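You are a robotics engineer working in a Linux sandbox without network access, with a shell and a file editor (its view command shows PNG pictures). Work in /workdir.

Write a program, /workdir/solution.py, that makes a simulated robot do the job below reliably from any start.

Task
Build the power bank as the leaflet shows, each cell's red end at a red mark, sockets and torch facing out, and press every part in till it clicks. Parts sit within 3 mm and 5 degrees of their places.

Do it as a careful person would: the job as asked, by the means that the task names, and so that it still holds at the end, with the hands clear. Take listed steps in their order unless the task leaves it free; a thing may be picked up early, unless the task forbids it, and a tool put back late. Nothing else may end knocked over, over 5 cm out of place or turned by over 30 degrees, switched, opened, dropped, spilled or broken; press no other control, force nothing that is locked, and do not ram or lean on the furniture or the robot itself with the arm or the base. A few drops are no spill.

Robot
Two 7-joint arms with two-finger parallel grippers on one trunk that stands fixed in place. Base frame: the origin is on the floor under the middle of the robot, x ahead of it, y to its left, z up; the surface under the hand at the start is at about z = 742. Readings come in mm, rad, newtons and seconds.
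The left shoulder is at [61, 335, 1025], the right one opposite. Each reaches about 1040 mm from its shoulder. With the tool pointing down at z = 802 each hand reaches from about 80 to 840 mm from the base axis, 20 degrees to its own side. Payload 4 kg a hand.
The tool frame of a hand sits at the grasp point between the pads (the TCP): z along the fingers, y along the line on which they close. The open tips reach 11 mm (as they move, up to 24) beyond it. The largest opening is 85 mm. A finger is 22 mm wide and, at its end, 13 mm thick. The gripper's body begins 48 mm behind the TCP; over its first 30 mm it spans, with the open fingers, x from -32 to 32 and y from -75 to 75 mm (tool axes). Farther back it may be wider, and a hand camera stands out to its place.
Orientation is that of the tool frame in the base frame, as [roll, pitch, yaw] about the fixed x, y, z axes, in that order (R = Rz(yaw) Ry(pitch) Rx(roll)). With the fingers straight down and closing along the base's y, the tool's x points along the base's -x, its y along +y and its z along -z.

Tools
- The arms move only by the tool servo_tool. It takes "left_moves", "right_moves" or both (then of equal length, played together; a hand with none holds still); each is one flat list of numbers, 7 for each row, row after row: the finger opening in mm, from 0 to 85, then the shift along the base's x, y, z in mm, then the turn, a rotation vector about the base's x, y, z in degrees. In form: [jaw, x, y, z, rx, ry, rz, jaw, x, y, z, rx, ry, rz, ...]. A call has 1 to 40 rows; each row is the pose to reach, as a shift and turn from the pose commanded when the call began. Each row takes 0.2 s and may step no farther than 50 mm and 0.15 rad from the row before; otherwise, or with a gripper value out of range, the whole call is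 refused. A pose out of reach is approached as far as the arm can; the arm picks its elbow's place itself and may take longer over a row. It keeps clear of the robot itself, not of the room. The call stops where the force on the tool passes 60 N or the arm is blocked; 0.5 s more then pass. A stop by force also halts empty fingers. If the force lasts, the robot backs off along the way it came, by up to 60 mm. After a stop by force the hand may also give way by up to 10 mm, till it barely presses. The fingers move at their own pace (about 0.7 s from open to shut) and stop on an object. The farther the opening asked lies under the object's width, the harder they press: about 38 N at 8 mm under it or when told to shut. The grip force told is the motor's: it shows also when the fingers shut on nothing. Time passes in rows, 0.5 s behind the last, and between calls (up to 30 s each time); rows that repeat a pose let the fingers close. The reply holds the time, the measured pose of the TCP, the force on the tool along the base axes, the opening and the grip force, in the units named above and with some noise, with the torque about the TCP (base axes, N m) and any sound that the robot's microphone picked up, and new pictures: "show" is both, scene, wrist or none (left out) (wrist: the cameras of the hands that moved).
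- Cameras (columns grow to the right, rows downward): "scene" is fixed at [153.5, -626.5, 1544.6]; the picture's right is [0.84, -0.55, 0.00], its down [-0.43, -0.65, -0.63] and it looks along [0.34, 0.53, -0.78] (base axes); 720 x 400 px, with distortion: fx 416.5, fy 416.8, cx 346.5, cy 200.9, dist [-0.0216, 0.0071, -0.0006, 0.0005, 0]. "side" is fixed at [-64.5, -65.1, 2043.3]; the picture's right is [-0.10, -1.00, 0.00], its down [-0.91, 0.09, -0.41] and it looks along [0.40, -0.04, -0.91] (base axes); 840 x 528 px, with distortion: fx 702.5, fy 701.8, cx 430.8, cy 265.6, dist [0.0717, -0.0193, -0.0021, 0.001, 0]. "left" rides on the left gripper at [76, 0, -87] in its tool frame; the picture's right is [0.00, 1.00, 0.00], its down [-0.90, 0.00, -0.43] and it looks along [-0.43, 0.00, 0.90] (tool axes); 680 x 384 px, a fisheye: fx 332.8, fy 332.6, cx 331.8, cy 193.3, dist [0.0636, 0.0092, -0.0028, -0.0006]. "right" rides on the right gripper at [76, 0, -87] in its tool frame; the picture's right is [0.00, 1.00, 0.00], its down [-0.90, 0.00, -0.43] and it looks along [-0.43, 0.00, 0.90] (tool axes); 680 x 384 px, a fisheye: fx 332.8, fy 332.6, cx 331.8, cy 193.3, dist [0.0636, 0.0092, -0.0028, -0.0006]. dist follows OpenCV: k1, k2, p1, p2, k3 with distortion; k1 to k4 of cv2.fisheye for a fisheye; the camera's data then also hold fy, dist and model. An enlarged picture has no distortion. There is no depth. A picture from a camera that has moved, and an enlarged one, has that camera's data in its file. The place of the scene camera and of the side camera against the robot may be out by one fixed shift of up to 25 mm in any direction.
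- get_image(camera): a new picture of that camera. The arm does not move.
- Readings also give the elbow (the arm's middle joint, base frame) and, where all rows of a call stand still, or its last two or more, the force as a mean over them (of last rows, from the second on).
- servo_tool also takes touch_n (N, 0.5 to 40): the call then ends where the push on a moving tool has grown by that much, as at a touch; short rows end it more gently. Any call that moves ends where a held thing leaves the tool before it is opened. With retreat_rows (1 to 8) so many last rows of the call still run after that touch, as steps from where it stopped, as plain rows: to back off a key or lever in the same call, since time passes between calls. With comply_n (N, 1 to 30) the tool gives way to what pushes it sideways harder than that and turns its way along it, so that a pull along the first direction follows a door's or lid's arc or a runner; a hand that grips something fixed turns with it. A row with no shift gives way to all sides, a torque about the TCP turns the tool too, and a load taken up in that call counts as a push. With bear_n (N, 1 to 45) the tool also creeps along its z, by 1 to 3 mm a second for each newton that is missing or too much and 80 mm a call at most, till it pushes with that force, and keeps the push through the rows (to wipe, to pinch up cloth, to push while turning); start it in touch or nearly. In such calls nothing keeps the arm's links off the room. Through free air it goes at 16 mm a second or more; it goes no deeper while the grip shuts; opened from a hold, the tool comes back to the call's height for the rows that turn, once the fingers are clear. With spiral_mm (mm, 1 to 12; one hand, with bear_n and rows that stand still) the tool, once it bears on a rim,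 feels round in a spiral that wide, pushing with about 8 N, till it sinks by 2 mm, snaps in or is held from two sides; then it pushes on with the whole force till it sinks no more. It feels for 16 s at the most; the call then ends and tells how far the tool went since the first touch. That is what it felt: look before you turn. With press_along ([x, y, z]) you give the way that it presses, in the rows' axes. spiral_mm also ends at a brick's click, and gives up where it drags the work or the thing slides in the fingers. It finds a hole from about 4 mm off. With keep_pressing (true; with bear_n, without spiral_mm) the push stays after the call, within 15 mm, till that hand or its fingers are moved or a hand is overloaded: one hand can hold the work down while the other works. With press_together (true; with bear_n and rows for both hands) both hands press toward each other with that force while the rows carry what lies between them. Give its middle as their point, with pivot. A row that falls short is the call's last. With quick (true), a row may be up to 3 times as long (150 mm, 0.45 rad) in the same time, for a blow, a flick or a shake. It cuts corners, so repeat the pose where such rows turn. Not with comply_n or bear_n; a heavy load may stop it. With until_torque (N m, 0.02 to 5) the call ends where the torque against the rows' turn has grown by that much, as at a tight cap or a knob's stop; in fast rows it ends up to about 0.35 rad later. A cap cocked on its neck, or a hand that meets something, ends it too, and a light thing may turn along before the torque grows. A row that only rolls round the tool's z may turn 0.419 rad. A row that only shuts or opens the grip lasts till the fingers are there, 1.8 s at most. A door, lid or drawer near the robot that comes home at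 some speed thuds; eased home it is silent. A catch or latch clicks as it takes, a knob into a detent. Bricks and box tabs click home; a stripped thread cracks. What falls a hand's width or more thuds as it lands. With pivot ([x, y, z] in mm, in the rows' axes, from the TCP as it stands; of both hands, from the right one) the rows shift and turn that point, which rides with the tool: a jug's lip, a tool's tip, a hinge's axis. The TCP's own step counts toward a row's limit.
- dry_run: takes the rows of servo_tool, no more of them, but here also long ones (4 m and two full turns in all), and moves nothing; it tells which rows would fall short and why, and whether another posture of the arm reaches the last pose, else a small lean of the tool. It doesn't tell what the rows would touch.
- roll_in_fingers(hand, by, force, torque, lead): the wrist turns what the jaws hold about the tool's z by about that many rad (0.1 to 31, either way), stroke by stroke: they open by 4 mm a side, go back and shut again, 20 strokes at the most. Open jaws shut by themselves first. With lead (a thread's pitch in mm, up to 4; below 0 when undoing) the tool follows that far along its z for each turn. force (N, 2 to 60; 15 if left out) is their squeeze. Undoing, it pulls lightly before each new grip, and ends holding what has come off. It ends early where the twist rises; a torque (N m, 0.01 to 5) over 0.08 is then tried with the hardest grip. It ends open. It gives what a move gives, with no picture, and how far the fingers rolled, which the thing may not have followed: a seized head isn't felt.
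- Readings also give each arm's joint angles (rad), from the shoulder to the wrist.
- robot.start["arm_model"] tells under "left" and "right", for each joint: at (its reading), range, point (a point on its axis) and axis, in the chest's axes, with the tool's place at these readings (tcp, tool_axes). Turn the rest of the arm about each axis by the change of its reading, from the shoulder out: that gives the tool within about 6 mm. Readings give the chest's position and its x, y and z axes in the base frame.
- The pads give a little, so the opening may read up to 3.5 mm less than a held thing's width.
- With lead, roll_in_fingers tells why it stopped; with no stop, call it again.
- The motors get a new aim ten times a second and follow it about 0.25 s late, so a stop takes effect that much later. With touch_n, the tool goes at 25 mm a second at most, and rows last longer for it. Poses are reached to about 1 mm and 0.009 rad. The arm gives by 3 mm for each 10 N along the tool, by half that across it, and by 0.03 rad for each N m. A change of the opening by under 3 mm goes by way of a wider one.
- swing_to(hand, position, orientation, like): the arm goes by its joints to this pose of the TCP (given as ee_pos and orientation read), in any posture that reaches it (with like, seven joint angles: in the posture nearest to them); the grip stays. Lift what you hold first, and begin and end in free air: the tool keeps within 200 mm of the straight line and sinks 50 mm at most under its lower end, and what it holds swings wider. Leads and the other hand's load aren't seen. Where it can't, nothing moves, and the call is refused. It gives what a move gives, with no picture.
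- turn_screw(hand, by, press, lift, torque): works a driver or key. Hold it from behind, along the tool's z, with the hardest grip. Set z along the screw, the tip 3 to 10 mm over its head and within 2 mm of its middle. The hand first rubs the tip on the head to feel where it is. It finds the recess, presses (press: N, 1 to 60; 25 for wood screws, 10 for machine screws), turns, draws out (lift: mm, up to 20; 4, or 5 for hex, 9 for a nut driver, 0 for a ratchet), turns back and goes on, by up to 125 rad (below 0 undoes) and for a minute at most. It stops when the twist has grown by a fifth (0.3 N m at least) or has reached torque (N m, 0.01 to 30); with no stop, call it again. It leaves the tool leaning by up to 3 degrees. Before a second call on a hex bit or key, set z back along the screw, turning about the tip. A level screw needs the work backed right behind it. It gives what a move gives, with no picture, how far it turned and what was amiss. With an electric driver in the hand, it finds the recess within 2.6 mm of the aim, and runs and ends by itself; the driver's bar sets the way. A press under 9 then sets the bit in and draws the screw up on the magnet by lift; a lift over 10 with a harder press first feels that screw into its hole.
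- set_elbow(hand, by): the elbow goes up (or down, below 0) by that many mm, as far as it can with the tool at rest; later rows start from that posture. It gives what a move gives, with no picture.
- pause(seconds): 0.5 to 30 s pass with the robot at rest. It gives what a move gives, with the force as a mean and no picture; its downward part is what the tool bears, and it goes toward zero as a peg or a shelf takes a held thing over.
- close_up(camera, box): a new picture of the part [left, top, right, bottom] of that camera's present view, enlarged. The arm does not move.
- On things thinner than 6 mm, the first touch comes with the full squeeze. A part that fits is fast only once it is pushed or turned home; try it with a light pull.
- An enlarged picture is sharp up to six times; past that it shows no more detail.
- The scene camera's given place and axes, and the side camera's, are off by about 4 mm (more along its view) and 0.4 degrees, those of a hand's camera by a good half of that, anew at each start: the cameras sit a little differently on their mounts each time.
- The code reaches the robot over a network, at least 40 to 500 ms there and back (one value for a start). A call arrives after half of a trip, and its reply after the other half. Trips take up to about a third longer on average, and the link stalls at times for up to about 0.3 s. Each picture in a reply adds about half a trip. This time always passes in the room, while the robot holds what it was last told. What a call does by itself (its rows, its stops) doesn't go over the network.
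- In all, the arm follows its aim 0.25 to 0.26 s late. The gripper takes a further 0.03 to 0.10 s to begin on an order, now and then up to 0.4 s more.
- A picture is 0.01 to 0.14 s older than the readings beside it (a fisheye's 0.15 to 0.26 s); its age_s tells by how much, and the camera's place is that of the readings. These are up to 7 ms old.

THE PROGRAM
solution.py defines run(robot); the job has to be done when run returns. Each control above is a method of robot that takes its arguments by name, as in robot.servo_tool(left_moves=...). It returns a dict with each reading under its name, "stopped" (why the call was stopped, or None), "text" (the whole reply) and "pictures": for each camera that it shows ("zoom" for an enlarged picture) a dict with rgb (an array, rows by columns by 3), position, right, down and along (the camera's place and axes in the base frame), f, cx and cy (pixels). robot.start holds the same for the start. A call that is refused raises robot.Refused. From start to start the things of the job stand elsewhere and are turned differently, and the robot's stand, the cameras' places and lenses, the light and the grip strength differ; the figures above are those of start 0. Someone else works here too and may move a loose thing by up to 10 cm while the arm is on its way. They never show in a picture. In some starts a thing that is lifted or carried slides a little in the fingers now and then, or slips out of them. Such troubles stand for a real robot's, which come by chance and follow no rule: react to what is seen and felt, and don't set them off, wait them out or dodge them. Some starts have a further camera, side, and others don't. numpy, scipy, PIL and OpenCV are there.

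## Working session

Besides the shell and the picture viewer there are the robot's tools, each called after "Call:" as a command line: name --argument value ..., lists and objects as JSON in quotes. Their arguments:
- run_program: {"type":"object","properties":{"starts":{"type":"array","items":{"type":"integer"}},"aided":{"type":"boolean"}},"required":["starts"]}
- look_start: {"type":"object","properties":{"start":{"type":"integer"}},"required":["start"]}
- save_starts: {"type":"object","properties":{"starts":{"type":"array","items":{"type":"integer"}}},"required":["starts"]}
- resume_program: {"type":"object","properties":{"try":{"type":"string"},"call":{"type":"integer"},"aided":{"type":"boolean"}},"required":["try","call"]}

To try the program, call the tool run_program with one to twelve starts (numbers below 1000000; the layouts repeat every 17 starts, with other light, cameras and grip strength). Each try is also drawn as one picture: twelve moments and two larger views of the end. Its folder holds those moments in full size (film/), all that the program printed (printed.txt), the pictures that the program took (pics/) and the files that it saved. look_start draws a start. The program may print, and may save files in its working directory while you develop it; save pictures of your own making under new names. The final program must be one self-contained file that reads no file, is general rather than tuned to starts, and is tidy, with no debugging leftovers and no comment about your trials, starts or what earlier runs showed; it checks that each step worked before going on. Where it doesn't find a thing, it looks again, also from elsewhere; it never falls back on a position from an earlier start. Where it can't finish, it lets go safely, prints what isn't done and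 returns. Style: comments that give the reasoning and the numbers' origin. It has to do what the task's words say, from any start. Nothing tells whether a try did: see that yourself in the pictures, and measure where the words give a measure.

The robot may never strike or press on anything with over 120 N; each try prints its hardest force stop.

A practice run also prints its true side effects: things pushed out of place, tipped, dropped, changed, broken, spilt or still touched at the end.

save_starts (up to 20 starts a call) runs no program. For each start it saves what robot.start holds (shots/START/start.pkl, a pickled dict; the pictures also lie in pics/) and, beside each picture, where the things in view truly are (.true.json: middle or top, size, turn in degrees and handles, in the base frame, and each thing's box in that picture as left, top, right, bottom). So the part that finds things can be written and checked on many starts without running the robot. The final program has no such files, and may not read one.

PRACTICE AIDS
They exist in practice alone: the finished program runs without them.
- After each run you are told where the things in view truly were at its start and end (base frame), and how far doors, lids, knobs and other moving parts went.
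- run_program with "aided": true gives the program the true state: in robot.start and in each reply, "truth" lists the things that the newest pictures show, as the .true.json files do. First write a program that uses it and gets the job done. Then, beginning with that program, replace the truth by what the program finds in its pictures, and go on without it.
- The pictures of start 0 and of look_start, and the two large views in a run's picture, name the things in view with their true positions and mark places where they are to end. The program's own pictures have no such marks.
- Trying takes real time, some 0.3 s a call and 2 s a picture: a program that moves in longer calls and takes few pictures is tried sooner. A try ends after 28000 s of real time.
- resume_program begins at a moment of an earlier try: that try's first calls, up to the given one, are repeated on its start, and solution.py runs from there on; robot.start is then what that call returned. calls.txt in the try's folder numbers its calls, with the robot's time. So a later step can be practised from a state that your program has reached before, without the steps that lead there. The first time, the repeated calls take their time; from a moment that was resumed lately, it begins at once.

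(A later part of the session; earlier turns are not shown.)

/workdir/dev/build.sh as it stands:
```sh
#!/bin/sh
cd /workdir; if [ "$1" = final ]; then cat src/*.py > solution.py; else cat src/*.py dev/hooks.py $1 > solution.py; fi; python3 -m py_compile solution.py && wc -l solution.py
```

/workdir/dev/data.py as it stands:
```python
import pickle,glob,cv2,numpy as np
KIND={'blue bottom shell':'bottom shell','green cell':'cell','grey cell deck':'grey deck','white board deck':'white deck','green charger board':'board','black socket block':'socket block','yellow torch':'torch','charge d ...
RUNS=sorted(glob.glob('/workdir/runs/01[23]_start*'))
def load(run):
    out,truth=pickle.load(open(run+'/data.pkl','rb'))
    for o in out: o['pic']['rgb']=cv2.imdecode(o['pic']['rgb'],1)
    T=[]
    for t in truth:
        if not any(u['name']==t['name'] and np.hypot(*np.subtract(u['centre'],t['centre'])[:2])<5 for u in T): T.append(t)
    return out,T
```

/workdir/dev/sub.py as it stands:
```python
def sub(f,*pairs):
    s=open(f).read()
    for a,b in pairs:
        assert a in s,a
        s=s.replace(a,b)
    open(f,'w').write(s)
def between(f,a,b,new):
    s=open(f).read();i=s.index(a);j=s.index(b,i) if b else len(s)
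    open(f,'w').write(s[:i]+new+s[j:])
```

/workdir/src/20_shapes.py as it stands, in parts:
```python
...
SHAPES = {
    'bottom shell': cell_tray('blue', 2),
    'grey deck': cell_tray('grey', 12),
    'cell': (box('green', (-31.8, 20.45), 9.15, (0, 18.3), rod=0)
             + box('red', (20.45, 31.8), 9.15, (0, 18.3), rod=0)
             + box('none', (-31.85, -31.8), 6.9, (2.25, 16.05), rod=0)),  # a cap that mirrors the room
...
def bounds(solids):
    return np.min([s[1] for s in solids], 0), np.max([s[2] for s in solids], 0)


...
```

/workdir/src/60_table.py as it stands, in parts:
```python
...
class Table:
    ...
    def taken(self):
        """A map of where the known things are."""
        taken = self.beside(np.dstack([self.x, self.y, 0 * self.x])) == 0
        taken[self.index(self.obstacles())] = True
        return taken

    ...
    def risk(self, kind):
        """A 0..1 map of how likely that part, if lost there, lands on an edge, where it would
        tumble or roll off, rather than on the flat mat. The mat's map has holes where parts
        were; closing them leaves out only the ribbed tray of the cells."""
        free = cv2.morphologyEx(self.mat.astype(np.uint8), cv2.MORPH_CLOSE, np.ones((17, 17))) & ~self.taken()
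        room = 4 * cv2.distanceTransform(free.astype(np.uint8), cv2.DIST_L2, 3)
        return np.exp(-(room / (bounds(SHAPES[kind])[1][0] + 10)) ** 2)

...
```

View /workdir/tmp/a.png

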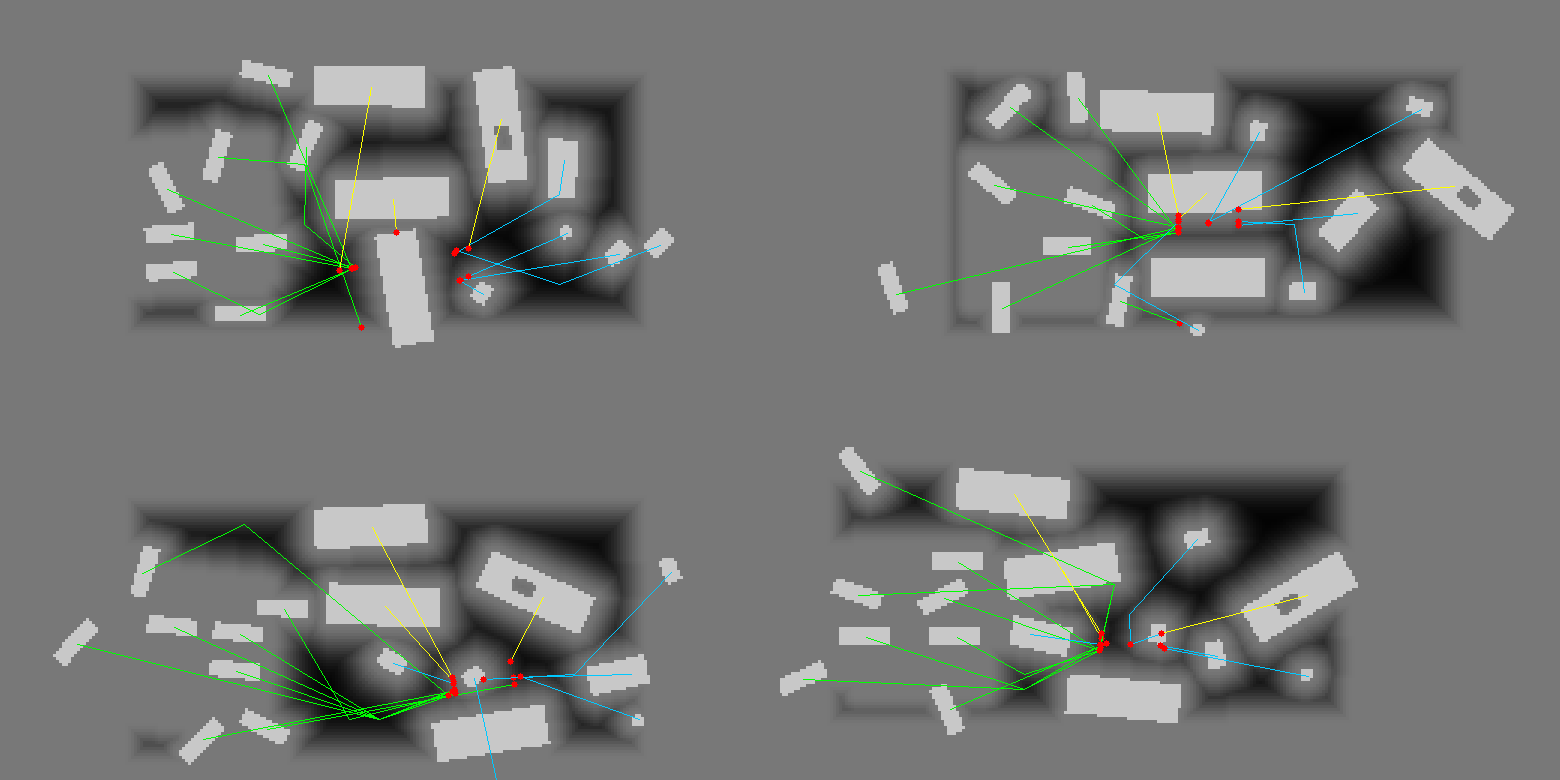

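```bash
cd /workdir && cat > tmp/e5.py <<'E'
import sys;sys.path[:0]=['/workdir/dev']
from sub import *
between('src/60_table.py','    def risk(self','    def detours','''    def risk(self, kind):
        """A map of how bad it is to lose that part there: 0 over the flat mat, 1 over
        an edge, where it would tumble or roll off, and more by the table's front edge."""
        # The mat's map has holes where parts were; of these, only the ribbed tray of the cells stays.
        free = cv2.morphologyEx(self.mat.astype(np.uint8), cv2.MORPH_CLOSE, np.ones((17, 17))) & ~self.taken()
        room = 4 * cv2.distanceTransform(free.astype(np.uint8), cv2.DIST_L2, 3)
        brink = np.maximum(0, self.x[self.mat].min() + 80 - self.x) / 50
        return np.exp(-(room / (bounds(SHAPES[kind])[1][0] + 10)) ** 2) + brink ** 2

''')
E
python3 tmp/e5.py; python3 dev/troute.py 020_start166 020_start171 020_start174 020_start176; dev/build.sh
```

```text
1.6925334930419922
1.1122655868530273
1.2188355922698975
0.8336751461029053
1654 solution.py
```

View /workdir/tmp/a.png

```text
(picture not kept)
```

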